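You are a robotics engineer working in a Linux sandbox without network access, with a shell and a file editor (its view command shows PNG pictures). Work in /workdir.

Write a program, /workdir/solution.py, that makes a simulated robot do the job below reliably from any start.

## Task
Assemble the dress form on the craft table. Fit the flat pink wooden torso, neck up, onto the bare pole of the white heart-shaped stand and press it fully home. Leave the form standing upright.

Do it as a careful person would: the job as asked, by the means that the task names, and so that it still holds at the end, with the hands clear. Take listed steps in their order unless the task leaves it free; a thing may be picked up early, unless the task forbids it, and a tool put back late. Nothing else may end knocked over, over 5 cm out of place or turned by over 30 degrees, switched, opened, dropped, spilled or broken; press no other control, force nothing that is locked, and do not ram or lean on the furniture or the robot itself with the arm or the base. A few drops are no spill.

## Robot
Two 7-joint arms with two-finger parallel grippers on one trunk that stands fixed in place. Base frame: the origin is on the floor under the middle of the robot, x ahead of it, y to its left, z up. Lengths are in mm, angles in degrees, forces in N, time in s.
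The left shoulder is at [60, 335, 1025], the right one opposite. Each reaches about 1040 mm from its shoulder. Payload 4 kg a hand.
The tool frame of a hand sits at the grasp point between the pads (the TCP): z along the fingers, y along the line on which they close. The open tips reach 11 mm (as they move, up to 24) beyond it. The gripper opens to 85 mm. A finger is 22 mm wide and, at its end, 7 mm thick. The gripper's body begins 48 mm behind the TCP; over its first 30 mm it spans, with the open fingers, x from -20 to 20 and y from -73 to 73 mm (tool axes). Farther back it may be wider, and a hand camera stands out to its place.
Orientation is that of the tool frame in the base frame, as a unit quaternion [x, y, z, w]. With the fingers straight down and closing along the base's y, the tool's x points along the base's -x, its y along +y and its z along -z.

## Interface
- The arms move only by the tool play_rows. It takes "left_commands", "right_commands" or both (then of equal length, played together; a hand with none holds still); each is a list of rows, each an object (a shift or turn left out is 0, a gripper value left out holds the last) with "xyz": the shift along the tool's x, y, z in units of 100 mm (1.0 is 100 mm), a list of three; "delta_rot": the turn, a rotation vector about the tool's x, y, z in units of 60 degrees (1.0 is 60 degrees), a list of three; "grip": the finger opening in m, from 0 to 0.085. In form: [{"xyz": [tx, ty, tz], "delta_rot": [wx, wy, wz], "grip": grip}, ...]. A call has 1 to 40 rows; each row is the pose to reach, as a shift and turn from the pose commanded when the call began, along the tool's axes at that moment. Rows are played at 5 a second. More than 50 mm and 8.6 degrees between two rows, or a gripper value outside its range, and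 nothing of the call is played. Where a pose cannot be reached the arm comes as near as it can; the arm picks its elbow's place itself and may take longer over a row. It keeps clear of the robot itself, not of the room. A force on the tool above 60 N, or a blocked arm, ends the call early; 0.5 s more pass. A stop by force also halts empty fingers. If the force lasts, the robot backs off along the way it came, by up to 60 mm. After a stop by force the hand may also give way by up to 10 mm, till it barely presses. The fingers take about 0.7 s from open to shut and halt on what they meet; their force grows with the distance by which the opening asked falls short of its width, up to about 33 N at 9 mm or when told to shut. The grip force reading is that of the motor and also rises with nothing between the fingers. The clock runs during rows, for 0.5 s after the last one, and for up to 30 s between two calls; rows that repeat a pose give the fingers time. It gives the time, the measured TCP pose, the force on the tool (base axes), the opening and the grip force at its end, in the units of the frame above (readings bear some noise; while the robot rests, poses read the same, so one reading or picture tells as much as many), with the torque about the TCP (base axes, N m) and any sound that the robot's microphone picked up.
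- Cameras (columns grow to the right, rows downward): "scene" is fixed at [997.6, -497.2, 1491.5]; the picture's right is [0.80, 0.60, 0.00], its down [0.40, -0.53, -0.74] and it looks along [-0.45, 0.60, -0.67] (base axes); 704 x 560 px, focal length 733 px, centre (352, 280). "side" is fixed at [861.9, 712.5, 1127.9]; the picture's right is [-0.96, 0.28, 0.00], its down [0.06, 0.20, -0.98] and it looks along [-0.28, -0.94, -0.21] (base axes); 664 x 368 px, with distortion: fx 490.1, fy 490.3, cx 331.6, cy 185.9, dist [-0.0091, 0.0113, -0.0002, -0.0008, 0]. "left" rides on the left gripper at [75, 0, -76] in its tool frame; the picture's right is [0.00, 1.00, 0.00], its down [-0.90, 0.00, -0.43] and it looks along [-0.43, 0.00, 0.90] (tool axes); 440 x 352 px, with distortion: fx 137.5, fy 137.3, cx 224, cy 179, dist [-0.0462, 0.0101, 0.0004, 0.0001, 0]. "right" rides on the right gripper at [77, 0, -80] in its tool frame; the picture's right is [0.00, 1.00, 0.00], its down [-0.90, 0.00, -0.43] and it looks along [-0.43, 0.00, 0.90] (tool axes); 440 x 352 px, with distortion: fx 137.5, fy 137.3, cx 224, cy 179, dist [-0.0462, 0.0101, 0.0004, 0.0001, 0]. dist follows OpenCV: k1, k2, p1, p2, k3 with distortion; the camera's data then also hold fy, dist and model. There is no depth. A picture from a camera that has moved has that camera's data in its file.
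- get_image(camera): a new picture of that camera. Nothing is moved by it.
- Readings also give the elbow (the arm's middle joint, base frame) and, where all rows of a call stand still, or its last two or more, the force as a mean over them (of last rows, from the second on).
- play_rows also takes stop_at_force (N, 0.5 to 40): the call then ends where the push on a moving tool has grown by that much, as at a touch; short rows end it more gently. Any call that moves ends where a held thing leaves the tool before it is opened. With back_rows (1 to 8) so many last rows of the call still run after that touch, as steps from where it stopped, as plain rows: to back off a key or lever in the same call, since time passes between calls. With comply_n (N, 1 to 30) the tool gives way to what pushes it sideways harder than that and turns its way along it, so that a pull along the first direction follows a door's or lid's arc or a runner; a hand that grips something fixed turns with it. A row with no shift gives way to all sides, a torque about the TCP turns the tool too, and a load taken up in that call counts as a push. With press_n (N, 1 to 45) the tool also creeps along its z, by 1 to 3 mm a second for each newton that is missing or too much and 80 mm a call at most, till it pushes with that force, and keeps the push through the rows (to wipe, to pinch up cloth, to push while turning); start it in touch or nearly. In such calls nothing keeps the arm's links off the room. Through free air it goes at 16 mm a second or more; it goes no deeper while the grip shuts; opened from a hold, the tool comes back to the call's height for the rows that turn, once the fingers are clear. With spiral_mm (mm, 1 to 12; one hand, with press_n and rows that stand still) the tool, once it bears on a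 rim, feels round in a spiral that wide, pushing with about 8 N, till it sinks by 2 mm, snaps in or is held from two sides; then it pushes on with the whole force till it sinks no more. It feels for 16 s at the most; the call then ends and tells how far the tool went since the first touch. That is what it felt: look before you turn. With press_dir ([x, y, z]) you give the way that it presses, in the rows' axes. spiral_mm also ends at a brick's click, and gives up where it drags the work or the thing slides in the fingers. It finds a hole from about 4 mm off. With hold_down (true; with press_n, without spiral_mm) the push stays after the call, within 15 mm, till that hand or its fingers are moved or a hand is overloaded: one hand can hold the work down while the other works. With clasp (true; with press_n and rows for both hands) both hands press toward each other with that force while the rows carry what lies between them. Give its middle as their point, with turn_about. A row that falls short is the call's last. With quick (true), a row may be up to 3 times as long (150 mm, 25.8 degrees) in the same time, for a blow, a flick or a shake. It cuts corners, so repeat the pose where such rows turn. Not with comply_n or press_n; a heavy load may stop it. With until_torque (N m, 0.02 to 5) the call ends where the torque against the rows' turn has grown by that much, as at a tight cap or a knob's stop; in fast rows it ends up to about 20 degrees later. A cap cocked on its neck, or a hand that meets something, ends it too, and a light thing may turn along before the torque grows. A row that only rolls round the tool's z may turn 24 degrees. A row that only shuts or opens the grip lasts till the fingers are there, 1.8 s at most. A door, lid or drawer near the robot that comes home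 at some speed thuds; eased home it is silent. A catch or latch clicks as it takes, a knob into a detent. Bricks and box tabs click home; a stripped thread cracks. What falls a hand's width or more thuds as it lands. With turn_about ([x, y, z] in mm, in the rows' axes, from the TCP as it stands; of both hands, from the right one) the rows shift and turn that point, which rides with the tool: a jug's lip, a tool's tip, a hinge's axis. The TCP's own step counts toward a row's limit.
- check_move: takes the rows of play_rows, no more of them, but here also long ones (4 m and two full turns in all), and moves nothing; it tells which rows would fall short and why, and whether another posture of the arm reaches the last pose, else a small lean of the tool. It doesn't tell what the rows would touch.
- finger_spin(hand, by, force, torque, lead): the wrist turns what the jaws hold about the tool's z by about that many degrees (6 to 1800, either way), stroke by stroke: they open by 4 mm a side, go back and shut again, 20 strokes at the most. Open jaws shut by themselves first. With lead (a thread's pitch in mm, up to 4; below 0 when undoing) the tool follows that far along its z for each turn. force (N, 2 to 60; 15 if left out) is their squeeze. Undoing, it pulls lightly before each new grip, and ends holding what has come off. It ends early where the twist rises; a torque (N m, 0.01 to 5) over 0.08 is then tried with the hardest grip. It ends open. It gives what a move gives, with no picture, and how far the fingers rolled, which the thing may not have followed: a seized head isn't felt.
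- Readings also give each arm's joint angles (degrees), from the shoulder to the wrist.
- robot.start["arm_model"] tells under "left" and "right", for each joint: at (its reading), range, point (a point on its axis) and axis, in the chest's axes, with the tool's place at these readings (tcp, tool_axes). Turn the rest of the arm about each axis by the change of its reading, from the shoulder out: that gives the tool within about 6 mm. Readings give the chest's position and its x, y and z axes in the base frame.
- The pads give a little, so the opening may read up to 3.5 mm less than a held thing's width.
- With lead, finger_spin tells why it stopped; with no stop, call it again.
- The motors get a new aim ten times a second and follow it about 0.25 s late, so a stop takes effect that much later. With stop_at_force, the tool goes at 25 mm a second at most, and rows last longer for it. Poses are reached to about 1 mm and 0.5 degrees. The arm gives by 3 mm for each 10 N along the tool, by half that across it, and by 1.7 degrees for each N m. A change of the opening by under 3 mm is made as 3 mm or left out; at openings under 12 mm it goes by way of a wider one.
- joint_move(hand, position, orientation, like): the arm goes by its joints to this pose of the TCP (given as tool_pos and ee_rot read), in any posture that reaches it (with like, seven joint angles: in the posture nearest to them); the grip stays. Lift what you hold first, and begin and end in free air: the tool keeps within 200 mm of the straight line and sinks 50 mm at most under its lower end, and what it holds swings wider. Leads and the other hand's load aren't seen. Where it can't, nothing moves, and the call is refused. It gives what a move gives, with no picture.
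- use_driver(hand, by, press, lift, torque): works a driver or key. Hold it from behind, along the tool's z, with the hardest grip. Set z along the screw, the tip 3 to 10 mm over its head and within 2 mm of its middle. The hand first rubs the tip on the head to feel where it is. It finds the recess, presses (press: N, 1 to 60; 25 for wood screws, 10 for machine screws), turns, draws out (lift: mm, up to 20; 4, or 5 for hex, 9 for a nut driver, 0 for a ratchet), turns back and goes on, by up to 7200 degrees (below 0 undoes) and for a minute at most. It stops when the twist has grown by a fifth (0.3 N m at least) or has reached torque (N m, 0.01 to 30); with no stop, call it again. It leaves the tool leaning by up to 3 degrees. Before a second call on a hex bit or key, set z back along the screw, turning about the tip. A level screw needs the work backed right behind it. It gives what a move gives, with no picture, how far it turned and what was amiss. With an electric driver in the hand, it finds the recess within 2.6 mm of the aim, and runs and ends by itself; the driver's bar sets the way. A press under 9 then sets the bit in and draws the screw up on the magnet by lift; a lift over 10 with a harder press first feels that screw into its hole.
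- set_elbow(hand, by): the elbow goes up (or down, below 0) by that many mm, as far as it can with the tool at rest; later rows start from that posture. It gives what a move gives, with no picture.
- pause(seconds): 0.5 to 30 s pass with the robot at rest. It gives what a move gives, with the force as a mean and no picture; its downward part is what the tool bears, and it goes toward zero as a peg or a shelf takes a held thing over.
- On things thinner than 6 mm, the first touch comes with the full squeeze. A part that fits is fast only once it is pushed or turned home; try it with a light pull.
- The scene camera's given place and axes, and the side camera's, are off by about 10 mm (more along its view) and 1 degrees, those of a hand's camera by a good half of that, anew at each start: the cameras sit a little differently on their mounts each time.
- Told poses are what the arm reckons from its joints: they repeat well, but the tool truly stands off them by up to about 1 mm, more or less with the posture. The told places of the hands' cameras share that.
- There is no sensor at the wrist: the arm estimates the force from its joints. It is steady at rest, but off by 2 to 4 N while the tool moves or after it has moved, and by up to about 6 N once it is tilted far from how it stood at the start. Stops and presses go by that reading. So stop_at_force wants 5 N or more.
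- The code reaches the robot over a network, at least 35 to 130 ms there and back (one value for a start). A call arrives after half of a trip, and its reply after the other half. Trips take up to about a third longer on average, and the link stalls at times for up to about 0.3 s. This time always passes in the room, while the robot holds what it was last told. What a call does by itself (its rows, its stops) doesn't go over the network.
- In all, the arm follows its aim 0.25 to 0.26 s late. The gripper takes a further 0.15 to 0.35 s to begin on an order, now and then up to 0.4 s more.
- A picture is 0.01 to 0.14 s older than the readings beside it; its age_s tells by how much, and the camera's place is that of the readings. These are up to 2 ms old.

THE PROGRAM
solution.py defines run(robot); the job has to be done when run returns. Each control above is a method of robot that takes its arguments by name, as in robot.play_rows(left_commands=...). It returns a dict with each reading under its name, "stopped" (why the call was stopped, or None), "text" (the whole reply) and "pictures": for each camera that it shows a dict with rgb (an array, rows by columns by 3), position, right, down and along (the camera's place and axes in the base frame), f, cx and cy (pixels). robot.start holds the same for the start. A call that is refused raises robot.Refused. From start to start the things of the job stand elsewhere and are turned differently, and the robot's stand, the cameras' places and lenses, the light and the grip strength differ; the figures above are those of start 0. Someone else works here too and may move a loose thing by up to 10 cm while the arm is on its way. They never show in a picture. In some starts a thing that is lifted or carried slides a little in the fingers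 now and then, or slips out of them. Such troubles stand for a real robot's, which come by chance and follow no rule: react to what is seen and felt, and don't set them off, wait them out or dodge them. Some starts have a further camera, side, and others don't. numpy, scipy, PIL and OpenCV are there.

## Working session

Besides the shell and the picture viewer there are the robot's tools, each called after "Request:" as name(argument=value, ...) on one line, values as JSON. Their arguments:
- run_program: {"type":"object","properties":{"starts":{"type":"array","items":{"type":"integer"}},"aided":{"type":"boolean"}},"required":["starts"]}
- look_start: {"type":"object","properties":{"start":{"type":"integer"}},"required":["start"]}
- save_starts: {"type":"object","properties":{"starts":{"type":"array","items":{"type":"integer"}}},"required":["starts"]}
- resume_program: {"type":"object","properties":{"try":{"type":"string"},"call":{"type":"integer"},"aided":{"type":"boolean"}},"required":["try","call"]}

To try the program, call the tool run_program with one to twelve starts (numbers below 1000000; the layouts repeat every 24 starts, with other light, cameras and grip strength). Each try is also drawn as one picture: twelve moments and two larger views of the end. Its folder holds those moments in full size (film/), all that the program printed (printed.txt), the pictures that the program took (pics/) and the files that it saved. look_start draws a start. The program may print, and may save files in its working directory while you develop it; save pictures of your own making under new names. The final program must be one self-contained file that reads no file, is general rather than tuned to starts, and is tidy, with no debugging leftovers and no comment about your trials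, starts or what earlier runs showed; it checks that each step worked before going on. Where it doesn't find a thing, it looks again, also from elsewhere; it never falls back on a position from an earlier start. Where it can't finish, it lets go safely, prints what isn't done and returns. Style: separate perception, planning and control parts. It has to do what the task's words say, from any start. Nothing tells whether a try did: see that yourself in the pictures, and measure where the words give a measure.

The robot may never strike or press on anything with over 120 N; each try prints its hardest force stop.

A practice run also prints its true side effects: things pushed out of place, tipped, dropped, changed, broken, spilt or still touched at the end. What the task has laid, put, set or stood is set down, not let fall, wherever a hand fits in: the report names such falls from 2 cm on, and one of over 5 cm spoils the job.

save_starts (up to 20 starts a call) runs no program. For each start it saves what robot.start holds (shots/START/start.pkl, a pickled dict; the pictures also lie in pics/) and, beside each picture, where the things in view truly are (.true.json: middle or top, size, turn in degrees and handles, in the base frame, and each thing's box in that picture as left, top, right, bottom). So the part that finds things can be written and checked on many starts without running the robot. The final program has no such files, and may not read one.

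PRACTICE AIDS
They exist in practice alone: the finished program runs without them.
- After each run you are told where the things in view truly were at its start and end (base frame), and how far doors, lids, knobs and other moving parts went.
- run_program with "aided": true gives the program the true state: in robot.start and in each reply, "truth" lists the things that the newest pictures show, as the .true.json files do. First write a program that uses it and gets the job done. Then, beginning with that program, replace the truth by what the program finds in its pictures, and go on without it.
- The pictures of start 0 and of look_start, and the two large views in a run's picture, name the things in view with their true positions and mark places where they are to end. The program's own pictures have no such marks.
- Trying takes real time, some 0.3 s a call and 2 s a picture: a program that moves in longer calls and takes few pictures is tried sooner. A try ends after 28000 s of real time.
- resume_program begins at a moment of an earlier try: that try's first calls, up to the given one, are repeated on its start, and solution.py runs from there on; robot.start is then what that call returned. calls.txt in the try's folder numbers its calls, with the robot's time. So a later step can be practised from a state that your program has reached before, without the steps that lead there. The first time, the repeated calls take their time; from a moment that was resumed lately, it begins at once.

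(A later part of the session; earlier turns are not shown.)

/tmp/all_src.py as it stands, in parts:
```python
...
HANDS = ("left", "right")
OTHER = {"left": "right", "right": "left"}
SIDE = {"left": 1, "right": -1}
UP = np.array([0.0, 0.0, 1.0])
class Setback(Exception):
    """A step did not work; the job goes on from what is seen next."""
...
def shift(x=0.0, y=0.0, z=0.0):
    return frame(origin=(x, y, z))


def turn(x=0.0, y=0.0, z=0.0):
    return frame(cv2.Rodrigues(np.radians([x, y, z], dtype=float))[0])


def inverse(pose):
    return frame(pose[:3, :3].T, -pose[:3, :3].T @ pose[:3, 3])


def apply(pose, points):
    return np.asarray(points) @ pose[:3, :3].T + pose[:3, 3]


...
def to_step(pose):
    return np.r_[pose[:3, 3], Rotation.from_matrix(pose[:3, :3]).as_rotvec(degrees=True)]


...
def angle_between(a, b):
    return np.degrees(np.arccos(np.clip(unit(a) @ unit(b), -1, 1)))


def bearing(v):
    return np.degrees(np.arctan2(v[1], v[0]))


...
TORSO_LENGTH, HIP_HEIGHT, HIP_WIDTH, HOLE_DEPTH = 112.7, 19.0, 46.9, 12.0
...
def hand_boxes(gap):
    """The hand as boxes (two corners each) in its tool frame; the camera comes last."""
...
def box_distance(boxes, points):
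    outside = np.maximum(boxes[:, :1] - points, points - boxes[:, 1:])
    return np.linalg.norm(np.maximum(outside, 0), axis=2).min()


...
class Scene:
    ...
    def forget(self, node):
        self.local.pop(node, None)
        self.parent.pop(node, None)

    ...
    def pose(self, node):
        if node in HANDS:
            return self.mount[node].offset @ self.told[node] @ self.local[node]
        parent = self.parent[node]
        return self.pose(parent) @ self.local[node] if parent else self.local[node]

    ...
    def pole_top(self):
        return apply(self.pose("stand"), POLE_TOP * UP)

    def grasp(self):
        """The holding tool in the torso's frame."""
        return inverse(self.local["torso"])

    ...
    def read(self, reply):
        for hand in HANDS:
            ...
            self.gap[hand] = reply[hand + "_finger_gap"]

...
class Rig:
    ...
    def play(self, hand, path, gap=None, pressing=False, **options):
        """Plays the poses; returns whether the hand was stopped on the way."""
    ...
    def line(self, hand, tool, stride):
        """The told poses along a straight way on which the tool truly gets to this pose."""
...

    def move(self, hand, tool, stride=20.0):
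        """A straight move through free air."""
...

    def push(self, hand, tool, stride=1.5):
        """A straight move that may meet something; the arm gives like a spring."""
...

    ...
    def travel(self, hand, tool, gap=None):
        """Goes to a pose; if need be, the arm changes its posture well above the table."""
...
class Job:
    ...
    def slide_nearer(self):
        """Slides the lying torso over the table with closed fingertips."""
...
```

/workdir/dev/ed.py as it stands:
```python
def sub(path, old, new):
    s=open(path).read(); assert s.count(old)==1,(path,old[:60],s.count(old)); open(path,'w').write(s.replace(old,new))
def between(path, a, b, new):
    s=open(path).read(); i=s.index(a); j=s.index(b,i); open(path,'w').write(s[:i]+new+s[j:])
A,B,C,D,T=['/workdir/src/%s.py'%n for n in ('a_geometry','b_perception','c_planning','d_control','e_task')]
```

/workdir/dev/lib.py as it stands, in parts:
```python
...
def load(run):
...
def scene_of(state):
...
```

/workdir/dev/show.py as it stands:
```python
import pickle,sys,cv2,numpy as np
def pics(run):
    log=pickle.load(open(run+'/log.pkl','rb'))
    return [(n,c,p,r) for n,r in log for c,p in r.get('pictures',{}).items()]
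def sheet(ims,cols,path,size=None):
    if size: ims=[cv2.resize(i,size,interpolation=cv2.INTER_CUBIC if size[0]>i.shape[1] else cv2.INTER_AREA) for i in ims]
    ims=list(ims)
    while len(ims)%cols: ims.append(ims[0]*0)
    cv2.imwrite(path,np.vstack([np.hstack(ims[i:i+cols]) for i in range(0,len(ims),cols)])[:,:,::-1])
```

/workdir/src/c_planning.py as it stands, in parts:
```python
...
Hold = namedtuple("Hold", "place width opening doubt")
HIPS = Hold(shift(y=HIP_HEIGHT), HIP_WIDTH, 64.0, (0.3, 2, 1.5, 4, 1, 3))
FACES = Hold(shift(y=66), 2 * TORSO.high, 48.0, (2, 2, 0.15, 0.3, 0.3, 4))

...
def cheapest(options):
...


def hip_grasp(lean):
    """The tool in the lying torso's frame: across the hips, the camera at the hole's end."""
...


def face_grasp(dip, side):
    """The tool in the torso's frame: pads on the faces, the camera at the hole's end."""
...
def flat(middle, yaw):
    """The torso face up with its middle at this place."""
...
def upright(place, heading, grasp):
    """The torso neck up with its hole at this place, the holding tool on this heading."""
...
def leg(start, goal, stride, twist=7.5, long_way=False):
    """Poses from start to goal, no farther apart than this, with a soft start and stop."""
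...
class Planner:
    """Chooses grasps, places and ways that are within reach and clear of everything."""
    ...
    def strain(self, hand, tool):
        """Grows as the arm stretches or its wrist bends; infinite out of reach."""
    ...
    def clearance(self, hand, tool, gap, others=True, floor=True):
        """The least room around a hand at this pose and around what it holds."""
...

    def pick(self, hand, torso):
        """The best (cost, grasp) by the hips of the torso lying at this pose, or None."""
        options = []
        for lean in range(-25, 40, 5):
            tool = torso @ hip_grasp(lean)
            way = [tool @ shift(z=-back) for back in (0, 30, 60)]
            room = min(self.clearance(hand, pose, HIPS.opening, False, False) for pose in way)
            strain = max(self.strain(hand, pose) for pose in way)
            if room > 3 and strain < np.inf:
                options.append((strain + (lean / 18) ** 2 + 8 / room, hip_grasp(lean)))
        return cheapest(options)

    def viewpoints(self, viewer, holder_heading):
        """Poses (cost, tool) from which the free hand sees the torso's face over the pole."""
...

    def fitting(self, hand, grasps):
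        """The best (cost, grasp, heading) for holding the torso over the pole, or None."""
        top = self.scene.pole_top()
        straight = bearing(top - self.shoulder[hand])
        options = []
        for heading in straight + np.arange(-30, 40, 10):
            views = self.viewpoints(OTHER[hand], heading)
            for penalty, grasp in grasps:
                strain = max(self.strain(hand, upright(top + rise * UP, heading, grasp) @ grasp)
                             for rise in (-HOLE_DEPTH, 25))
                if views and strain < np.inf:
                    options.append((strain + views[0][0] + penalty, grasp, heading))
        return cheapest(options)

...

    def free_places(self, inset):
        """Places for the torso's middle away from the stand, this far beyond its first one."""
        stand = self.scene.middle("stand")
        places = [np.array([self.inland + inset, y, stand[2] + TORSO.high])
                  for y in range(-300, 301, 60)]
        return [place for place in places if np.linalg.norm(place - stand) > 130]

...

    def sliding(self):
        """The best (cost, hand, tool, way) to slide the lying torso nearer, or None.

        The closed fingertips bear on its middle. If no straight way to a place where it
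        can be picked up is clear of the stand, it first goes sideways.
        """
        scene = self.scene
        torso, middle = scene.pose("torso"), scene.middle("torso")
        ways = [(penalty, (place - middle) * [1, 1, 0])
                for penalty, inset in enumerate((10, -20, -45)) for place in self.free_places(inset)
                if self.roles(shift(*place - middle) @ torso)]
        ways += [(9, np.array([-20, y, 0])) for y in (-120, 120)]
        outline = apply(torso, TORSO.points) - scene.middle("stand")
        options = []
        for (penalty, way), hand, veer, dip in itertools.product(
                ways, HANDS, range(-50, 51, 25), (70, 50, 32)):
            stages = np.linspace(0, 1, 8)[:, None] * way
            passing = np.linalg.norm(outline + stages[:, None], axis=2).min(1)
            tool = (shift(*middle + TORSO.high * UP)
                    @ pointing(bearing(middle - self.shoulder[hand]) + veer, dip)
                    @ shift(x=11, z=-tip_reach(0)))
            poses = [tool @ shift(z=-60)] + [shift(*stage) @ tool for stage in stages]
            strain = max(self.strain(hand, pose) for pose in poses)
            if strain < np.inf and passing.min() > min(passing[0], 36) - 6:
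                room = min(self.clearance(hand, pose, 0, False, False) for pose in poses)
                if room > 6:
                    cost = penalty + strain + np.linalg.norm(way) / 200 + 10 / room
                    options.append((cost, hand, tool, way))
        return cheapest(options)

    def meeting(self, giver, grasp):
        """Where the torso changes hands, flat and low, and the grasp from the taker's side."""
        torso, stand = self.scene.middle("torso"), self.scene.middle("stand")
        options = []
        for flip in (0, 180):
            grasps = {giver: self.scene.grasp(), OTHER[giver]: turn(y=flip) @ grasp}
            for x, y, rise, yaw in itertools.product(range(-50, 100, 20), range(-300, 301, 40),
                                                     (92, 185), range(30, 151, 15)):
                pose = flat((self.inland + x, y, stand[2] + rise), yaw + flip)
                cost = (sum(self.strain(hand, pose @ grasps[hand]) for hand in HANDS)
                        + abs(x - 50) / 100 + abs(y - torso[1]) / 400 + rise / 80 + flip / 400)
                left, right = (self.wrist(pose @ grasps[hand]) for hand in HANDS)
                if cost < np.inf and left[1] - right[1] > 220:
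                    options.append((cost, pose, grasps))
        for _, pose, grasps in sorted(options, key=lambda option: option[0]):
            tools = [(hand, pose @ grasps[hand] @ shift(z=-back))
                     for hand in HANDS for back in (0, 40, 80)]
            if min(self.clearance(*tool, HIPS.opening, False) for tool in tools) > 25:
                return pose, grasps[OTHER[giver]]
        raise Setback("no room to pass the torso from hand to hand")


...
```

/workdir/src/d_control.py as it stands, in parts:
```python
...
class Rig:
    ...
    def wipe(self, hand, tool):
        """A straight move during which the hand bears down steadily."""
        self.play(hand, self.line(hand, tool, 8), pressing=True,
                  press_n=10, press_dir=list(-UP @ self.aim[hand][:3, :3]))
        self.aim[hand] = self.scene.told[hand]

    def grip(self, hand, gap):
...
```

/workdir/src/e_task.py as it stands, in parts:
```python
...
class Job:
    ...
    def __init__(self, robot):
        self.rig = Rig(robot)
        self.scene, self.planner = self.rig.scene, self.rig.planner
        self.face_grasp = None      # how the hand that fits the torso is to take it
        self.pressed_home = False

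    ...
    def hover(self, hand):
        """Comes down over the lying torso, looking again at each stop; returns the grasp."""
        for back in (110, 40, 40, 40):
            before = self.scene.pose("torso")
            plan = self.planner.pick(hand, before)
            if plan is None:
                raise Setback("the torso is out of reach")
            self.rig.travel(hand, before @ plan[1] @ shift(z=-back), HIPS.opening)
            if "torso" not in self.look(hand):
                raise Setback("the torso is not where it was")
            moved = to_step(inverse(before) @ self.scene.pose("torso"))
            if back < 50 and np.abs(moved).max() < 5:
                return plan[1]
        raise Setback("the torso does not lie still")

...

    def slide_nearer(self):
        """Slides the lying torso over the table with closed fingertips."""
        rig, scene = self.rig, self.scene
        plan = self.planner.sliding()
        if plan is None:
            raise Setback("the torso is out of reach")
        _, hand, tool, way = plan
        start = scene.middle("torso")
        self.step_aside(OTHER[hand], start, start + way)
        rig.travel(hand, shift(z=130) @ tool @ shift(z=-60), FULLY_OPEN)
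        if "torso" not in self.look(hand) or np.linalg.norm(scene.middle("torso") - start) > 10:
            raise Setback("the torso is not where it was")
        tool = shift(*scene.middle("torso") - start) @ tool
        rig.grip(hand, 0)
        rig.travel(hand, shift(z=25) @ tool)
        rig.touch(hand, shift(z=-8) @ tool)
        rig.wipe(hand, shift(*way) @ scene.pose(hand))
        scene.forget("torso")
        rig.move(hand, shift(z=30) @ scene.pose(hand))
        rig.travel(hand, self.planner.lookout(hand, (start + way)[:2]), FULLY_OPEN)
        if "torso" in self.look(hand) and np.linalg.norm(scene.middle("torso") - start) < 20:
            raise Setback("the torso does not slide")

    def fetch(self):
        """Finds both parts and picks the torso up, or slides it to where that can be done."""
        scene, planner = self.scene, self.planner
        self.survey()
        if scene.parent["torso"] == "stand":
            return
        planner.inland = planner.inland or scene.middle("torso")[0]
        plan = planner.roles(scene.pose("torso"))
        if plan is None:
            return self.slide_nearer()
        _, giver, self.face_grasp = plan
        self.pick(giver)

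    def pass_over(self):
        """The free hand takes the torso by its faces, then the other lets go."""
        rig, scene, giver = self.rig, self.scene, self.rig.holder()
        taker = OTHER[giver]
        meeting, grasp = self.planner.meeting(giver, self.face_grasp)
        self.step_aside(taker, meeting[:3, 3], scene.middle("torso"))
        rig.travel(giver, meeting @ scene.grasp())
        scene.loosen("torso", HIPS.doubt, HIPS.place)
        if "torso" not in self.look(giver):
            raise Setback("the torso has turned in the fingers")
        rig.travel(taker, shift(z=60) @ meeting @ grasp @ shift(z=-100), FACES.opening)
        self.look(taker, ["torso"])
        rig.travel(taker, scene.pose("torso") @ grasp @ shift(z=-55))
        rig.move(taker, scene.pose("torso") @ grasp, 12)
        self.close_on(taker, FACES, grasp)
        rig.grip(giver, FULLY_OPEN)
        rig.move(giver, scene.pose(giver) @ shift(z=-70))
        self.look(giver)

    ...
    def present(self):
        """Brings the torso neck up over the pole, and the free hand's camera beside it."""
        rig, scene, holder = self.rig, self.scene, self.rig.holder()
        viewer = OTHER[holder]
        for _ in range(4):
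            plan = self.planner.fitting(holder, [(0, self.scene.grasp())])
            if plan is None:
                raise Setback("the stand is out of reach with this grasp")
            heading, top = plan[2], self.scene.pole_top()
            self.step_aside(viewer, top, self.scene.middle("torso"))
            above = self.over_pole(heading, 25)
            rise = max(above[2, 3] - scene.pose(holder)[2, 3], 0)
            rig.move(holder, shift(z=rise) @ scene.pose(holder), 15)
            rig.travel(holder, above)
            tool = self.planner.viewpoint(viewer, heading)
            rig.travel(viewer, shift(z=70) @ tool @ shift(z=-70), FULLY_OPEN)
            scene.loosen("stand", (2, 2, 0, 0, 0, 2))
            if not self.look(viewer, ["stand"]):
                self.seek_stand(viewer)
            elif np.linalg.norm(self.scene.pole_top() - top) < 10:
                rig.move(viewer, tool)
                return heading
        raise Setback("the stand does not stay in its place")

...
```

```bash
cd /workdir; grep -n -B12 -A2 "SETBACK pass_over.*no way" runs/025_start11/trace.txt | cut -c1-220 | head -50; tail -40 runs/025_start17/trace.txt | cut -c1-220
```

```text
114->> step_aside ['right'] t85.2
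115-   #67 t88.0 play_ left x10 [838.3, 43.5, 874.8] F [-0.3, 1.8, -2.8] gap 47.6 42.7 q [23, 62, 15, 42, -25, 48, 23]  
116-        truth heart [833.0, -75.0, 812.0] 27.0 0
117-        truth pink  [812.0, 59.0, 854.0] -121.0 90
118-      fit 26 #68 left stand 0.84 [833.56 -72.83 760.95] yaw 27.3 moved [ 0.01 -0.01  0.02 -0.   -0.   -0.07] table table 760.7
119-      fit 27 #68 left torso 1.00 [813.82  59.55 855.5 ] yaw 59.1 moved [-0.39 -0.33  0.69  0.38 -0.26 -0.83] left table 760.7
120-   #70 t92.7 play_ right x20 [718.9, 6.6, 913.5] F [1.1, 2.1, 0.7] gap 48.3 0.0 q [-21, 105, -83, 105, 19, -50, -4]  
121-        truth heart [833.0, -75.0, 812.0] 27.0 0
122-        truth pink  [812.0, 60.0, 854.0] -121.0 90
123-      fit 28 #71 right torso 0.74 [814.04  60.02 852.93] yaw 59.1 moved [-0.04  0.17 -1.18 -0.57  0.68  0.08] left table 760.5
124-   #73 t94.7 play_ right x6 [718.8, 6.8, 1050.1] F [0.8, 0.9, 2.2] gap 48.3 0.0 q [-20, 87, -89, 107, -1, -52, -2]  
125-      REFUSED joint_move it found no way there; nothing moved
126:<< SETBACK pass_over the right arm finds no way
127-Setback: the right arm finds no way
128->> pass_over [] t94.7
--
130-   #75 t99.7 play_ right x20 [740.4, -203.6, 1031.2] F [0.5, -0.1, 1.5] gap 85.1 0.1 q [-17, 70, -106, 69, -81, -92, -47]  
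131-   #77 t100.7 play_ left x2 [838.6, 44.0, 872.0] F [-0.5, 0.5, -0.2] gap 47.6 42.3 q [23, 62, 15, 43, -25, 48, 22]  
132-        truth heart [833.0, -75.0, 812.0] 27.0 0
133-        truth pink  [812.0, 59.0, 852.0] -120.0 90
134-      fit 29 #79 left stand 0.81 [833.59 -72.87 760.76] yaw 27.3 moved [ 0.02 -0.01  0.03 -0.   -0.    0.01] table table 760.6
135-      fit 30 #79 left torso 1.00 [813.81  59.26 852.96] yaw 60.2 moved [-0.02 -0.27  0.47  1.37  0.07  0.14] left table 760.5
136-   #80 t105.3 play_ right x20 [719.9, 6.4, 913.3] F [0.4, 1.9, 1.0] gap 48.3 0.1 q [-20, 101, -79, 104, 20, -52, -10]  
137-        truth heart [833.0, -75.0, 812.0] 27.0 0
138-        truth pink  [812.0, 59.0, 852.0] -120.0 90
139-      fit 31 #82 right torso 0.77 [813.97  59.66 851.31] yaw 60.1 moved [-0.05  0.15 -0.58 -1.29  0.11 -0.01] left table 760.4
140-   #83 t107.3 play_ right x6 [719.4, 6.1, 1050.7] F [0.9, 3.0, 0.7] gap 48.3 0.1 q [-20, 84, -86, 107, 0, -52, -8]  
141-      REFUSED joint_move it found no way there; nothing moved
142:<< SETBACK pass_over the right arm finds no way
143-Setback: the right arm finds no way
144->> put_back [] t107.3
        truth heart [873.0, 5.0, 812.0] 103.0 0
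        truth pink  [871.0, 5.0, 946.0] -137.0 0
      fit 14 #42 left stand 0.76 [871.62   6.18 760.45] yaw 103.1 moved [ 0.02  0.07  0.17  0.   -0.   -0.31] table table 760.4
      fit 15 #42 left torso 0.75 [870.85   5.35 946.81] yaw 42.8 moved [ 0.83  0.82 -0.11  0.07 -0.08  0.35] right table 760.4
      fit 16 #43 right stand 0.86 [871.19   6.13 760.39] yaw 103.5 moved [ 0.06  0.35 -0.07  0.    0.01  0.28] table table 760.3
      fit 17 #43 right torso 0.98 [870.72   5.33 946.47] yaw 42.7 moved [ 0.11 -0.24 -0.16  0.08 -0.02  0.06] right table 760.3
      WATCH off [-0.77 -0.61 25.74] in torso xz [-0.96 -0.18] grasp [-3.63 67.42] dip 25.3
Setback: EXPERIMENT drop (10, 60, 0)
   #44 t67.1 play_ right x13 [835.4, 53.4, 956.9] F [-3.1, -0.1, -0.4] gap 12.0 27.3 q [-9, 85, -91, 69, -63, -33, -34]  
   #45 t68.7 play_ right x2 [835.4, 53.4, 957.0] F [-3.1, -0.1, -0.1] gap 40.0 0.1 q [-9, 85, -91, 69, -63, -33, -34] thud 
   #46 t70.2 play_ right x2 [835.4, 53.4, 957.0] F [-3.0, -0.1, -0.1] gap 0.0 20.7 q [-9, 85, -91, 69, -63, -33, -34]  
<< SETBACK thread the torso slipped out of the fingers
<< SETBACK fit_torso the torso slipped out of the fingers
Setback: the torso slipped out of the fingers
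>> fetch [] t70.2
>> survey [] t70.2
<< SETBACK survey the left arm finds no way
<< SETBACK fetch the left arm finds no way
Setback: the left arm finds no way
>> fetch [] t70.2
>> survey [] t70.2
<< SETBACK survey the left arm finds no way
<< SETBACK fetch the left arm finds no way
Setback: the left arm finds no way
>> fetch [] t70.2
>> survey [] t70.2
<< SETBACK survey the left arm finds no way
<< SETBACK fetch the left arm finds no way
Setback: the left arm finds no way
>> fetch [] t70.2
>> survey [] t70.2
<< SETBACK survey the left arm finds no way
<< SETBACK fetch the left arm finds no way
Setback: the left arm finds no way
>> let_go [] t70.2
>> withdraw [] t70.2
   #47 t72.4 play_ left x7 [795.5, 87.6, 898.9] F [-1.7, -1.7, -1.5] gap 85.2 0.1 q [22, 60, 33, 88, -127, 66, 131]  
   #48 t74.4 play_ right x7 [794.9, 16.7, 1023.0] F [-3.1, -0.2, -0.8] gap 0.0 20.1 q [-16, 79, -95, 79, -67, -38, -36]  
Not done: the torso is not pressed home on the stand's pole.
END t 74.4 calls 48
```

```bash
cd /workdir/dev; cat > t8.py <<'EOF'
from lib import *
log,fits=load('25s11')
sc=scene_of(fits[28][5]); pl=Planner(log[0][2],sc)
print('giver grasp',to_step(sc.grasp()))
now=sc.pose('right')
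for dip in (25,15,5):
  for flip in (0,180):
    g=turn(y=flip)@face_grasp(dip,1)
    goal=sc.pose('torso')@g
    if np.linalg.norm(to_step(inverse(now)@goal)[3:])<8:
        print(dip,flip)
        for tgt in (goal@shift(z=-55),goal@shift(z=-100)):
            print([round(pl.clearance('right',p,48),1) for p in [now]+leg(now,tgt,12)],[round(pl.strain('right',p),2) for p in [now]+leg(now,tgt,12)])
        print([round(pl.clearance('right',goal@shift(z=-b),48),1) for b in range(100,-1,-10)])
        print([round(pl.clearance('right',goal@shift(z=-b),48,False),1) for b in range(100,-1,-10)])
        print([round(pl.strain('right',goal@shift(z=-b)),2) for b in range(100,-1,-10)])
EOF
python t8.py
```

```text
giver grasp [  -0.16   26.65   20.82  111.36 -110.11   30.08]
25 0
[np.float64(16.7), np.float64(13.4), np.float64(9.2), np.float64(9.2), np.float64(7.1), np.float64(7.7), np.float64(11.9), np.float64(12.0), np.float64(13.0)] [np.float64(0.07), np.float64(0.07), np.float64(0.08), np.float64(0.08), np.float64(0.08), np.float64(0.08), np.float64(0.09), np.float64(0.09), np.float64(0.09)]
[np.float64(16.7), np.float64(16.6), np.float64(18.4), np.float64(23.1), np.float64(23.8), np.float64(28.0), np.float64(33.4), np.float64(30.2)] [np.float64(0.07), np.float64(0.07), np.float64(0.07), np.float64(0.07), np.float64(0.08), np.float64(0.08), np.float64(0.08), np.float64(0.08)]
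[np.float64(30.2), np.float64(27.1), np.float64(22.1), np.float64(20.8), np.float64(15.2), np.float64(12.4), np.float64(12.4), np.float64(9.2), np.float64(4.1), np.float64(2.1), np.float64(2.1)]
[np.float64(30.2), np.float64(30.2), np.float64(30.2), np.float64(30.2), np.float64(30.2), np.float64(30.2), np.float64(30.2), np.float64(30.2), np.float64(30.2), np.float64(30.3), np.float64(30.3)]
[np.float64(0.08), np.float64(0.08), np.float64(0.08), np.float64(0.09), np.float64(0.09), np.float64(0.09), np.float64(0.1), np.float64(0.1), np.float64(0.11), np.float64(0.11), np.float64(0.12)]
```

```bash
cd /workdir/dev; cat > t9.py <<'EOF'
from lib import *
def dense(boxes,n=6):
    mix=np.array(list(itertools.product(np.linspace(0,1,n),repeat=3)))
    return (boxes[:, :1] + mix * (boxes[:, 1:] - boxes[:, :1])).reshape(-1, 3)
for op in (48,38):
 for dip in (25,15,5):
  row=[]
  for lean in range(-25,40,5):
    g=hip_grasp(lean); best=1e9
    for b in range(0,101,10):
        t=face_grasp(dip,1)@shift(z=-b)
        best=min(best,box_distance(hand_boxes(op),apply(inverse(t)@g,dense(hand_boxes(47)))))
    row.append(round(float(best),1))
  print(op,dip,row)
EOF
python t9.py; cat t4.py | head -50
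```

```text
48 25 [26.2, 25.8, 25.5, 24.1, 21.9, 20.0, 18.1, 14.8, 9.8, 4.7, 0.3, 0.0, 0.0]
48 15 [26.7, 26.5, 26.1, 24.8, 22.4, 18.8, 14.2, 9.4, 5.1, 0.5, 0.0, 0.0, 0.0]
48 5 [22.1, 22.7, 22.8, 19.7, 15.1, 10.9, 6.2, 1.5, 0.0, 0.0, 0.0, 0.0, 0.0]
38 25 [23.2, 23.3, 23.1, 22.7, 21.2, 18.9, 17.1, 14.5, 10.2, 6.1, 2.2, 0.0, 0.0]
38 15 [24.1, 24.1, 24.0, 23.6, 22.0, 18.5, 13.6, 8.6, 4.0, 0.5, 0.0, 0.0, 0.0]
38 5 [20.3, 21.0, 21.4, 19.5, 15.0, 10.7, 5.9, 0.7, 0.0, 0.0, 0.0, 0.0, 0.0]
from lib import *
log,fits=load('22s15')
sc=scene_of(fits[3][5]); pl=Planner(log[0][2],sc)
print('fitting coverage')
for y in range(160,-451,-100):
    row=[]
    for x in range(700,1081,40):
        sc.local['stand']=shift(x,y,0)
        row.append(''.join(h[0] if pl.fitting(h,[(0,face_grasp(d,-SIDE[h])) for d in (25,15,5)]) else '.' for h in HANDS))
    print('%5d'%y,'  '.join(row))
print('     ',*range(700,1081,40))
rng=np.random.default_rng(0); res=[]
for i in range(60):
    pl.inland=rng.choice([723,773,823]); sx=rng.uniform(pl.inland,min(955,pl.inland+185)); sy=rng.uniform(-320,60)
    sc.local['stand']=shift(sx,sy,0); a=rng.uniform(0,360)
    while 1:
        T=flat(np.array([sx,sy,sc.pose('stand')[2,3]+6])+apply(turn(z=rng.uniform(0,360)),[rng.uniform(50,130),0,0]),a)
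        if np.linalg.norm((apply(T,TORSO.points)-[sx,sy,0])[:,:2],axis=1).min()>22 and pl.inland-30<apply(T,MIDDLES['torso'])[0]<pl.inland+210: break
    sc.local['torso']=inverse(sc.pose('table'))@T; n=0; t=time.time(); m=sc.middle('torso')
    while not pl.roles(sc.pose('torso')) and n<4:
        p=pl.sliding()
        if p is None: n=-1-n; break
        sc.local['torso']=shift(*p[3])@sc.local['torso']; n+=1
    res.append(n)
    if n<0 or n>1: print(n,pl.inland,np.round([sx,sy]),m,round(a),round(time.time()-t,1))
print(np.unique(res,return_counts=True))
```

```bash
cd /workdir/dev; cat > p1.py <<'EOF'
from ed import *
between(C,'    def pick(self, hand, torso):','            tool = torso @ hip_grasp(lean)','''    def pick(self, hand, torso, dip):
        """The best (cost, grasp) by the hips of the torso lying at this pose, or None.

        To leave room for the other hand, it leans less toward the neck than that will.
        """
        options = []
        for lean in range(-25, dip, 5):
''')
between(C,'    def fitting(self, hand, grasps):','    def free_places','''    def fitting(self, hand, grasp):
        """The best (cost, heading) for holding the torso over the pole, or None."""
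        top, options = self.scene.pole_top(), []
        for heading in bearing(top - self.shoulder[hand]) + np.arange(-30, 40, 10):
            views = self.viewpoints(OTHER[hand], heading)
            strain = max(self.strain(hand, upright(top + rise * UP, heading, grasp) @ grasp)
                         for rise in (-HOLE_DEPTH, 25))
            if views and strain < np.inf:
                options.append((strain + views[0][0], heading))
        return cheapest(options)

    def partners(self):
        """The ways (cost, giver, dip of the taker) in which the hands can share the job."""
        plans = [(self.fitting(OTHER[giver], face_grasp(dip, SIDE[giver])), giver, dip)
                 for giver, dip in itertools.product(HANDS, (25, 15, 5))]
        return [(plan[0] - dip / 25, giver, dip) for plan, giver, dip in plans if plan]

    def roles(self, torso, partners):
        """The best of those for a torso lying at this pose, or None."""
        plans = [(self.pick(giver, torso, dip), cost, giver, dip) for cost, giver, dip in partners]
        return cheapest([(plan[0] + cost, giver, dip) for plan, cost, giver, dip in plans if plan])

''')
sub(C,'''    def sliding(self):''','''    def sliding(self, partners):''')
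sub(C,'''if self.roles(shift(*place - middle) @ torso)]''','''if self.roles(shift(*place - middle) @ torso, partners)]''')
sub(C,'''    def meeting(self, giver, grasp):''','''    def meeting(self, giver, dip):''')
sub(C,'''            grasps = {giver: self.scene.grasp(), OTHER[giver]: turn(y=flip) @ grasp}''','''            grasps = {giver: self.scene.grasp(),
                      OTHER[giver]: turn(y=flip) @ face_grasp(dip, SIDE[giver])}''')
sub(T,'''        self.face_grasp = None      # how the hand that fits the torso is to take it''','''        self.dip = None             # how steeply the hand that fits the torso is to hold it''')
sub(T,'self.planner.pick(hand, before)','self.planner.pick(hand, before, self.dip)')
sub(T,'''    def slide_nearer(self):''','''    def slide_nearer(self, partners):''')
sub(T,'self.planner.sliding()','self.planner.sliding(partners)')
sub(T,'''        plan = planner.roles(scene.pose("torso"))
        if plan is None:
            return self.slide_nearer()
        _, giver, self.face_grasp = plan
        self.pick(giver)''','''        partners = planner.partners()
        if not partners:
            raise Setback("the stand is out of reach")
        plan = planner.roles(scene.pose("torso"), partners)
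        if plan is None:
            self.slide_nearer(partners)
        else:
            _, giver, self.dip = plan
            self.pick(giver)''')
sub(T,'self.planner.meeting(giver, self.face_grasp)','self.planner.meeting(giver, self.dip)')
sub(T,'self.planner.fitting(holder, [(0, self.scene.grasp())])','self.planner.fitting(holder, scene.grasp())')
sub(T,'heading, top = plan[2], self.scene.pole_top()','heading, top = plan[1], scene.pole_top()')
sub(T,'''        rig.travel(taker, scene.pose("torso") @ grasp @ shift(z=-55))
''','''        rig.move(taker, scene.pose("torso") @ grasp @ shift(z=-90))
''')
sub(T,'''        scene.forget("torso")
        rig.move(hand, shift(z=30) @ scene.pose(hand))
''','''        scene.forget("torso")
''')
sub(D,'''        """A straight move during which the hand bears down steadily."""
        self.play(hand, self.line(hand, tool, 8), pressing=True,
                  press_n=10, press_dir=list(-UP @ self.aim[hand][:3, :3]))
        self.aim[hand] = self.scene.told[hand]
''','''        """A straight move during which the hand bears down steadily; then it lifts off."""
        self.play(hand, self.line(hand, tool, 8), pressing=True,
                  press_n=10, press_dir=list(-UP @ self.aim[hand][:3, :3]))
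        self.push(hand, shift(z=45) @ tool, 12)
        self.aim[hand] = self.scene.told[hand]
''')
EOF
cp -r ../src ../src_v3; python p1.py; ls ../shots | head -50; ls ../shots/0 ../shots/0/pics; python - <<'EOF'
import json,glob
print(open(glob.glob('/workdir/shots/0/pics/*scene*.true.json')[0]).read()[:1500])
EOF
```

```text
0
1
10
11
12
13
14
15
16
17
18
19
2
20
21
22
23
24
25
26
27
28
29
3
30
31
32
33
34
35
36
37
38
39
4
5
6
7
8
9
../shots/0:
pics
start.pkl

../shots/0/pics:
000_left.json
000_left.png
000_left.true.json
000_right.json
000_right.png
000_right.true.json
000_scene.json
000_scene.png
000_scene.true.json
000_side.json
000_side.png
000_side.true.json
{"time_s": 0.0, "things": [{"name": "heart-shaped stand", "centre": [904.0, -16.0, 812.0], "size": [67.0, 57.0, 104.0], "yaw": -126.0, "tilt": 0, "foot_top_z": [760.0, 864.0], "box": [503, 450, 564, 531]}]}
```

```bash
cd /workdir/dev; cat > t10.py <<'EOF'
from lib import *
import json
log,fits=load('22s15')
sc=scene_of(fits[3][5])
lay={}
for s in range(24):
    th={}
    for f in glob.glob(f'/workdir/shots/{s}/pics/*.true.json'):
        for t in json.load(open(f))['things']: th[t['name'][:4]]=t
    lay[s]=th
for s,th in lay.items():
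    print(s,{k:(v['centre'],v['yaw']) for k,v in th.items() if k in('hear','pink')})
EOF
python t10.py; grep -h "fit [0-9]* #[0-9]* .* torso" ../runs/022_start*/trace.txt | awk 'NR%30==1' | head -3; for d in ../runs/022_start*; do echo $d $(grep -m1 "torso [01]" $d/trace.txt | cut -c1-90) $(grep -m1 "stand [01]" $d/trace.txt | cut -c20-75); done
```

```text
0 {'hear': ([904.0, -16.0, 812.0], -126.0)}
1 {'hear': ([845.0, -83.0, 812.0], 59.0)}
2 {'hear': ([822.0, -244.0, 812.0], -95.0)}
3 {'hear': ([833.0, -148.0, 812.0], -3.0)}
4 {'hear': ([934.0, -27.0, 812.0], -124.0)}
5 {'hear': ([836.0, 4.0, 812.0], -118.0), 'pink': ([723.0, 80.0, 766.0], -90.0)}
6 {'hear': ([814.0, -28.0, 812.0], 94.0)}
7 {'hear': ([918.0, -176.0, 812.0], -139.0)}
8 {'hear': ([721.0, -13.0, 812.0], -60.0)}
9 {'hear': ([866.0, -303.0, 812.0], 157.0), 'pink': ([773.0, 130.0, 766.0], -90.0)}
10 {'hear': ([832.0, -318.0, 812.0], -21.0), 'pink': ([723.0, 80.0, 766.0], -90.0)}
11 {'hear': ([833.0, -75.0, 812.0], 27.0)}
12 {'hear': ([883.0, -84.0, 812.0], -84.0)}
13 {'hear': ([782.0, 27.0, 812.0], -98.0), 'pink': ([723.0, 130.0, 766.0], -90.0)}
14 {'hear': ([839.0, -320.0, 812.0], 81.0)}
15 {'hear': ([955.0, -233.0, 812.0], 53.0)}
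16 {'hear': ([775.0, -100.0, 812.0], -117.0)}
17 {'hear': ([873.0, 5.0, 812.0], 103.0)}
18 {'hear': ([766.0, -76.0, 812.0], 69.0)}
19 {'hear': ([953.0, -230.0, 812.0], -86.0)}
20 {'hear': ([909.0, -190.0, 812.0], -166.0)}
21 {'hear': ([908.0, 56.0, 812.0], -12.0), 'pink': ([773.0, 130.0, 766.0], -90.0)}
22 {'hear': ([773.0, -220.0, 812.0], 90.0)}
23 {'hear': ([798.0, 10.0, 812.0], -98.0)}
      fit 1 #3 left torso 0.99 [729.13  85.6  763.55] yaw 89.4 moved [-1.01 -1.47 -2.08  0.01  0.   -0.62] table table 757.6
      fit 20 #54 right torso 0.98 [ 837.83 -165.38  946.41] yaw 32.5 moved [ 0.21 -0.34 -0.41  0.34  0.    0.06] right table 760.8
      fit 30 #68 left torso 0.89 [ 907.89 -175.11  912.37] yaw 40.9 moved [-0.04  0.62  0.1  -0.05 -0.09  0.07] right table 760.3
../runs/022_start10 fit 1 #3 left torso 0.99 [729.13 85.6 763.55] yaw 89.4 moved [-1.01 -1.47 -2.08 0 stand 0.91 [ 834.43 -306.24 759.63] yaw -20.7 moved [
../runs/022_start11 fit 1 #3 left torso 0.98 [825.73 124.74 767.18] yaw 89.9 moved [ 0.62 -0.07 0.01 -0 stand 0.94 [836.21 -80.6 761.18] yaw 25.9 moved [ 0.76
../runs/022_start12 fit 1 #3 left torso 1.00 [767.15 133.07 768.09] yaw 90.9 moved [-0.02 0.52 0.75 -0 stand 0.86 [883.2 -81.16 761.36] yaw -82.6 moved [-5.3
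../runs/022_start13 fit 1 #3 left torso 1.00 [722.53 128.56 767.43] yaw 89.8 moved [ 0.34 -0.87 -0.19 0 stand 0.93 [783.67 24.17 761.62] yaw -98.3 moved [-5.8
../runs/022_start14 fit 1 #3 left torso 0.99 [826.62 131.77 767.21] yaw 89.5 moved [-0.68 -0.95 0.08 0 stand 0.89 [ 838.66 -322.07 761.12] yaw 80.3 moved [ 7
../runs/022_start15 fit 1 #3 left torso 0.99 [819.41 129.35 764.99] yaw 89.9 moved [-0.76 -3.74 -0.89 0 stand 0.81 [ 947.09 -229.78 759.86] yaw 54.7 moved [-0
../runs/022_start16 fit 1 #3 left torso 0.99 [774.61 188.56 765.46] yaw 91.1 moved [ 1.64 -0.94 -0.1 0 stand 0.90 [784.74 -92.83 759.55] yaw -115.9 moved [ 3.
../runs/022_start17 fit 1 #3 left torso 1.00 [724.63 129.53 764.84] yaw 89.8 moved [-0.71 -0.97 -0.99 0 stand 0.71 [869.9 5.04 759.82] yaw 103.7 moved [ 0.2
../runs/022_start18 fit 1 #3 left torso 1.00 [767.88 135.49 765.19] yaw 89.7 moved [-0.76 -0.21 -0.83 0 stand 0.94 [756.4 -67.87 760.01] yaw 68.6 moved [-0.73
../runs/022_start19 fit 1 #3 left torso 0.99 [772.82 174.03 767.15] yaw 89.5 moved [-0.45 0.85 0.65 -0 stand 0.73 [ 951.93 -240.65 760.51] yaw -85.6 moved [-
../runs/022_start20 fit 1 #3 left torso 1.00 [771.82 133.25 764.78] yaw 90.1 moved [-0.62 -0.16 -0.54 0 stand 0.94 [ 910.36 -190.72 759.32] yaw -166.1 moved [
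../runs/022_start21 fit 1 #3 left torso 1.00 [771.11 128.98 767.65] yaw 89.2 moved [-1.85 0.56 0.87 -0 stand 0.83 [909.41 52.97 760.79] yaw -13.0 moved [-0.3
```

```bash
cd /workdir/dev; cat >> t10.py <<'EOF'
print()
for s,th in lay.items():
    log=pickle.load(open(f'/workdir/shots/{s}/start.pkl','rb')); pl=Planner(log,sc)
    c=th['hear']['centre']; sc.local['stand']=shift(c[0],c[1],0)@turn(z=th['hear']['yaw'])
    t=time.time(); P=pl.partners(); out=[]
    for x in (723,773,823,860,900):
      for y in (80,180):
        T=flat([x,y,766],90); sc.local['torso']=inverse(sc.pose('table'))@T
        r=pl.roles(T,P)
        if r:
            g=pl.pick(r[1],T,r[2])[1]; lean=round(angle_between(g[:3,2],-UP)*np.sign(-g[1,2]))
            out.append('%s%02d/%3d'%(r[1][0],r[2],lean))
        else: out.append('  --   ')
    print('%2d'%s,c[:2],' '.join(out),round(time.time()-t,1))
EOF
python t10.py | tail -24
```

```text
 0 [904.0, -16.0] l25/ 10 l25/ 10 l25/ 20 l25/ 15   --    l25/ 20   --      --      --      --    0.5
 1 [845.0, -83.0] l25/ 10 l25/ 10 l25/ 20 l25/ 15   --    l25/ 20   --      --      --      --    0.5
 2 [822.0, -244.0] l25/ 10 l25/ 10 l25/ 20 l25/ 15   --    l25/ 20   --      --      --      --    0.5
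 3 [833.0, -148.0] l25/ 10 l25/ 10 l25/ 20 l25/ 15   --    l25/ 20   --      --      --      --    0.5
 4 [934.0, -27.0] l25/ 10 l25/ 10 l25/ 20 l25/ 15   --    l25/ 20   --      --      --      --    0.4
 5 [836.0, 4.0] l25/ 10 l25/ 10 l25/ 20 l25/ 15   --    l25/ 20   --      --      --      --    0.4
 6 [814.0, -28.0] l25/ 10 l25/ 10 l25/ 20 l25/ 15   --    l25/ 20   --      --      --      --    0.5
 7 [918.0, -176.0] l25/ 10 l25/ 10 l25/ 20 l25/ 15   --    l25/ 20   --      --      --      --    0.5
 8 [721.0, -13.0] l25/ 10 l25/ 10 l25/ 20 l25/ 15   --    l25/ 20   --      --      --      --    0.5
 9 [866.0, -303.0] l25/ 10 l25/ 10 l25/ 20 l25/ 15   --    l25/ 20   --      --      --      --    0.4
10 [832.0, -318.0] l25/ 10 l25/ 10 l25/ 20 l25/ 15   --    l25/ 20   --      --      --      --    0.4
11 [833.0, -75.0] l25/ 10 l25/ 10 l25/ 20 l25/ 15   --    l25/ 20   --      --      --      --    0.5
12 [883.0, -84.0] l25/ 10 l25/ 10 l25/ 20 l25/ 15   --    l25/ 20   --      --      --      --    0.4
13 [782.0, 27.0]   --    l25/ 10   --    l25/ 15   --    l25/ 20   --      --      --      --    0.5
14 [839.0, -320.0] l25/ 10 l25/ 10 l25/ 20 l25/ 15   --    l25/ 20   --      --      --      --    0.4
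15 [955.0, -233.0] l25/ 10 l25/ 10 l25/ 20 l25/ 15   --    l25/ 20   --      --      --      --    0.4
16 [775.0, -100.0] l25/ 10 l25/ 10 l25/ 20 l25/ 15   --    l25/ 20   --      --      --      --    0.5
17 [873.0, 5.0] l25/ 10 l25/ 10 l25/ 20 l25/ 15   --    l25/ 20   --      --      --      --    0.5
18 [766.0, -76.0] l25/ 10 l25/ 10 l25/ 20 l25/ 15   --    l25/ 20   --      --      --      --    0.5
19 [953.0, -230.0] l25/ 10 l25/ 10 l25/ 20 l25/ 15   --    l25/ 20   --      --      --      --    0.4
20 [909.0, -190.0] l25/ 10 l25/ 10 l25/ 20 l25/ 15   --    l25/ 20   --      --      --      --    0.5
21 [908.0, 56.0] l25/ 10 l25/ 10 l25/ 20 l25/ 15   --    l25/ 20   --      --      --      --    0.5
22 [773.0, -220.0] l25/ 10 l25/ 10 l25/ 20 l25/ 15   --    l25/ 20   --      --      --      --    0.5
23 [798.0, 10.0] l25/ 10 l25/ 10   --    l25/ 15   --    l25/ 20   --      --      --      --    0.4
```

```bash
cd /workdir/dev; cat > t9.py <<'EOF'
from lib import *
def dense(boxes,n=7):
    mix=np.array(list(itertools.product(np.linspace(0,1,n),repeat=3)))
    return (boxes[:, :1] + mix * (boxes[:, 1:] - boxes[:, :1])).reshape(-1, 3)
print('      ',list(range(0,45,5)))
for y in (66,72,76):
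 for dip in (35,25,15,5):
  row=[]
  for lean in range(0,45,5):
    g=hip_grasp(lean); best=1e9
    for b in range(0,101,10):
        t=shift(y=y-66)@face_grasp(dip,1)@shift(z=-b)
        best=min(best,box_distance(hand_boxes(44),apply(inverse(t)@g,dense(hand_boxes(47)))))
    row.append(round(float(best),1))
  print(y,dip,row)
for r in ('22s11','22s14','22s15','22s16','22s19','22s12'):
    log,fits=load(r)
    for f in fits:
        if f[2]=='torso' and f[5]['parent']['torso'] in HANDS:
            g=inverse(f[5]['local']['torso']); print(r,round(angle_between(g[:3,2],-UP)*np.sign(-g[1,2]))); break
EOF
python t9.py; for s in 11 14 15; do grep -A16 ">> pass_over" ../runs/022_start$s/trace.txt | grep "#.* t[0-9]" | cut -c1-110 | head -9; echo; done
```

```text
       [0, 5, 10, 15, 20, 25, 30, 35, 40]
66 35 [20.3, 18.9, 17.4, 14.4, 9.3, 4.4, 0.2, 0.0, 0.0]
66 25 [19.4, 17.7, 14.6, 10.6, 5.3, 0.1, 0.0, 0.0, 0.0]
66 15 [18.6, 13.7, 8.8, 4.0, 0.0, 0.0, 0.0, 0.0, 0.0]
66 5 [10.9, 6.0, 1.2, 0.0, 0.0, 0.0, 0.0, 0.0, 0.0]
72 35 [24.8, 23.0, 20.8, 16.8, 12.0, 7.2, 1.9, 0.0, 0.0]
72 25 [24.5, 22.4, 20.2, 15.9, 10.8, 5.1, 0.4, 0.0, 0.0]
72 15 [24.6, 19.7, 14.8, 9.4, 3.7, 0.0, 0.0, 0.0, 0.0]
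72 5 [16.9, 12.0, 7.2, 2.4, 0.0, 0.0, 0.0, 0.0, 0.0]
76 35 [28.0, 25.3, 22.2, 17.8, 12.3, 7.2, 1.9, 0.0, 0.0]
76 25 [28.0, 25.7, 21.0, 16.5, 12.0, 7.2, 1.9, 0.0, 0.0]
76 15 [28.2, 23.7, 18.7, 12.9, 6.9, 1.1, 0.0, 0.0, 0.0]
76 5 [20.9, 16.0, 11.2, 6.4, 1.7, 0.0, 0.0, 0.0, 0.0]
22s11 24
22s14 26
22s15 23
22s16 15
22s19 14
22s12 12
   #20 t25.9 play_ left x5 [842.3, 130.9, 872.1] F [0.8, 0.5, -1.1] gap 47.6 42.9 q [18, 62, 13, 42, -15, 53, 
   #23 t30.7 play_ right x19 [731.2, -56.6, 972.4] F [-0.5, 1.3, -0.5] gap 48.3 0.0 q [-9, 44, -39, 98, -9, -1
   #24 t35.2 play_ right x20 [736.7, 63.6, 913.4] F [1.5, 1.7, -0.3] gap 48.3 0.1 q [-18, 115, -101, 91, -3, -
   #27 t39.7 play_ right x18 [765.7, 97.8, 850.7] F [0.8, 1.8, 0.4] gap 48.3 0.0 q [-10, 123, -107, 78, 6, -11
   #28 t41.6 play_ right x7 [801.0, 139.5, 852.9] F [0.4, 1.6, 0.5] gap 48.3 0.1 q [-2, 120, -111, 65, 6, -7, 
   #29 t43.4 play_ right x2 [801.0, 139.5, 853.1] F [0.9, 2.9, 0.2] gap 12.0 42.7 q [-2, 120, -110, 66, 6, -7,
   #30 t44.9 play_ left x2 [842.5, 131.0, 872.1] F [-0.3, 0.7, -0.1] gap 85.1 0.0 q [18, 62, 13, 42, -15, 52, 
   #31 t46.7 play_ left x6 [813.5, 138.7, 935.8] F [-1.6, 0.6, -0.9] gap 85.1 0.0 q [19, 54, 13, 48, -14, 55, 

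   #20 t27.6 play_ left x5 [843.6, 133.0, 873.2] F [0.2, 0.1, 0.0] gap 47.6 22.6 q [21, 62, 24, 42, -26, 54, 1
   #23 t32.8 play_ right x19 [732.5, -58.2, 972.7] F [0.2, -1.4, 0.5] gap 48.4 0.0 q [175, -39, 155, 99, 40, -
   #24 t37.4 play_ right x20 [736.5, 62.6, 913.4] F [0.3, -0.3, 0.3] gap 48.4 0.1 q [158, -102, 98, 94, 30, -2
   #27 t42.1 play_ right x18 [767.2, 96.2, 854.6] F [-1.8, 0.6, -0.2] gap 48.4 0.0 q [164, -112, 91, 81, 40, -
   #28 t44.2 play_ right x7 [802.5, 138.6, 856.1] F [-1.9, -1.2, -0.1] gap 48.4 0.0 q [172, -114, 84, 69, 44, 
   #29 t46.8 play_ right x2 [802.9, 138.9, 856.0] F [-2.7, -1.0, -1.2] gap 12.0 22.8 q [172, -113, 84, 69, 44,
   #30 t49.2 play_ left x2 [844.7, 132.9, 877.8] F [-1.3, -0.4, -1.0] gap 85.2 0.1 q [21, 62, 24, 41, -26, 54,
   #31 t51.1 play_ left x6 [815.6, 139.6, 941.3] F [0.8, -0.6, -0.6] gap 85.2 0.1 q [22, 54, 24, 48, -24, 56, 

   #20 t25.2 play_ left x5 [842.5, 131.3, 871.2] F [0.9, 0.9, 0.3] gap 47.6 23.5 q [15, 62, 3, 42, -4, 51, 2] 
   #23 t29.8 play_ right x19 [731.1, -58.2, 970.6] F [1.7, -0.7, 1.8] gap 48.4 0.0 q [6, 38, -13, 98, 47, -16,
   #24 t34.3 play_ right x20 [734.7, 61.8, 911.9] F [-0.5, -0.5, 2.2] gap 48.4 0.0 q [-13, 84, -57, 91, 44, -4
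   #27 t38.6 play_ right x18 [763.7, 98.1, 851.0] F [2.0, 2.4, 2.2] gap 48.4 0.1 q [-7, 92, -57, 78, 52, -39, 
   #28 t40.6 play_ right x7 [799.4, 139.0, 853.2] F [2.3, 3.7, 1.1] gap 48.4 0.0 q [-1, 94, -58, 66, 55, -34, 
   #29 t42.1 play_ right x2 [799.4, 139.1, 853.4] F [2.8, 3.5, 1.4] gap 12.0 23.6 q [-1, 94, -58, 66, 55, -34,
   #30 t43.6 play_ left x2 [842.5, 131.1, 871.3] F [0.0, -0.1, -0.4] gap 85.3 0.1 q [15, 61, 3, 42, -3, 51, 2]
   #31 t45.4 play_ left x6 [813.7, 138.5, 934.8] F [0.9, 1.0, -0.7] gap 85.3 0.0 q [15, 53, 3, 48, -3, 53, 2] 
```

```bash
cd /workdir/dev; cat > p2.py <<'EOF'
from ed import *
sub(C,'FACES = Hold(shift(y=66)','FACES = Hold(shift(y=73)')
sub(C,'range(-25, dip, 5)','range(-25, dip + 1, 5)')
sub(C,'it leans less toward the neck than that will.','it leans no more toward the neck than that will.')
EOF
python p2.py; python t10.py | tail -24
```

```text
 0 [904.0, -16.0] l25/ 10 l25/ 10 l25/ 20 l25/ 15 l25/ 25 l25/ 20   --    l25/ 25   --      --    0.5
 1 [845.0, -83.0] l25/ 10 l25/ 10 l25/ 20 l25/ 15 l25/ 25 l25/ 20   --    l25/ 25   --      --    0.4
 2 [822.0, -244.0] l25/ 10 l25/ 10 l25/ 20 l25/ 15 l25/ 25 l25/ 20   --    l25/ 25   --      --    0.5
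 3 [833.0, -148.0] l25/ 10 l25/ 10 l25/ 20 l25/ 15 l25/ 25 l25/ 20   --    l25/ 25   --      --    0.5
 4 [934.0, -27.0] l25/ 10 l25/ 10 l25/ 20 l25/ 15 l25/ 25 l25/ 20   --    l25/ 25   --      --    0.5
 5 [836.0, 4.0] l25/ 10 l25/ 10 l25/ 20 l25/ 15 l25/ 25 l25/ 20   --    l25/ 25   --      --    0.5
 6 [814.0, -28.0] l25/ 10 l25/ 10 l25/ 20 l25/ 15 l25/ 25 l25/ 20   --    l25/ 25   --      --    0.5
 7 [918.0, -176.0] l25/ 10 l25/ 10 l25/ 20 l25/ 15 l25/ 25 l25/ 20   --    l25/ 25   --      --    0.5
 8 [721.0, -13.0] l25/ 10 l25/ 10 l25/ 20 l25/ 15 l25/ 25 l25/ 20   --    l25/ 25   --      --    0.5
 9 [866.0, -303.0] l25/ 10 l25/ 10 l25/ 20 l25/ 15 l25/ 25 l25/ 20   --    l25/ 25   --      --    0.4
10 [832.0, -318.0] l25/ 10 l25/ 10 l25/ 20 l25/ 15 l25/ 25 l25/ 20   --    l25/ 25   --      --    0.4
11 [833.0, -75.0] l25/ 10 l25/ 10 l25/ 20 l25/ 15 l25/ 25 l25/ 20   --    l25/ 25   --      --    0.5
12 [883.0, -84.0] l25/ 10 l25/ 10 l25/ 20 l25/ 15 l25/ 25 l25/ 20   --    l25/ 25   --      --    0.5
13 [782.0, 27.0]   --    l25/ 10   --    l25/ 15 l25/ 25 l25/ 20   --    l25/ 25   --      --    0.5
14 [839.0, -320.0] l25/ 10 l25/ 10 l25/ 20 l25/ 15 l25/ 25 l25/ 20   --    l25/ 25   --      --    0.5
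15 [955.0, -233.0] l25/ 10 l25/ 10 l25/ 20 l25/ 15 l25/ 25 l25/ 20   --    l25/ 25   --      --    0.4
16 [775.0, -100.0] l25/ 10 l25/ 10 l25/ 20 l25/ 15 l25/ 25 l25/ 20   --    l25/ 25   --      --    0.5
17 [873.0, 5.0] l25/ 10 l25/ 10 l25/ 20 l25/ 15   --    l25/ 20   --    l25/ 25   --      --    0.5
18 [766.0, -76.0] l25/ 10 l25/ 10 l25/ 20 l25/ 15 l25/ 25 l25/ 20   --    l25/ 25   --      --    0.5
19 [953.0, -230.0] l25/ 10 l25/ 10 l25/ 20 l25/ 15 l25/ 25 l25/ 20   --    l25/ 25   --      --    0.4
20 [909.0, -190.0] l25/ 10 l25/ 10 l25/ 20 l25/ 15 l25/ 25 l25/ 20   --    l25/ 25   --      --    0.5
21 [908.0, 56.0] l25/ 10 l25/ 10 l25/ 20 l25/ 15 l25/ 25 l25/ 20   --    l25/ 25   --      --    0.5
22 [773.0, -220.0] l25/ 10 l25/ 10 l25/ 20 l25/ 15 l25/ 25 l25/ 20   --    l25/ 25   --      --    0.5
23 [798.0, 10.0] l25/ 10 l25/ 10   --    l25/ 15 l25/ 25 l25/ 20   --    l25/ 25   --      --    0.5
```

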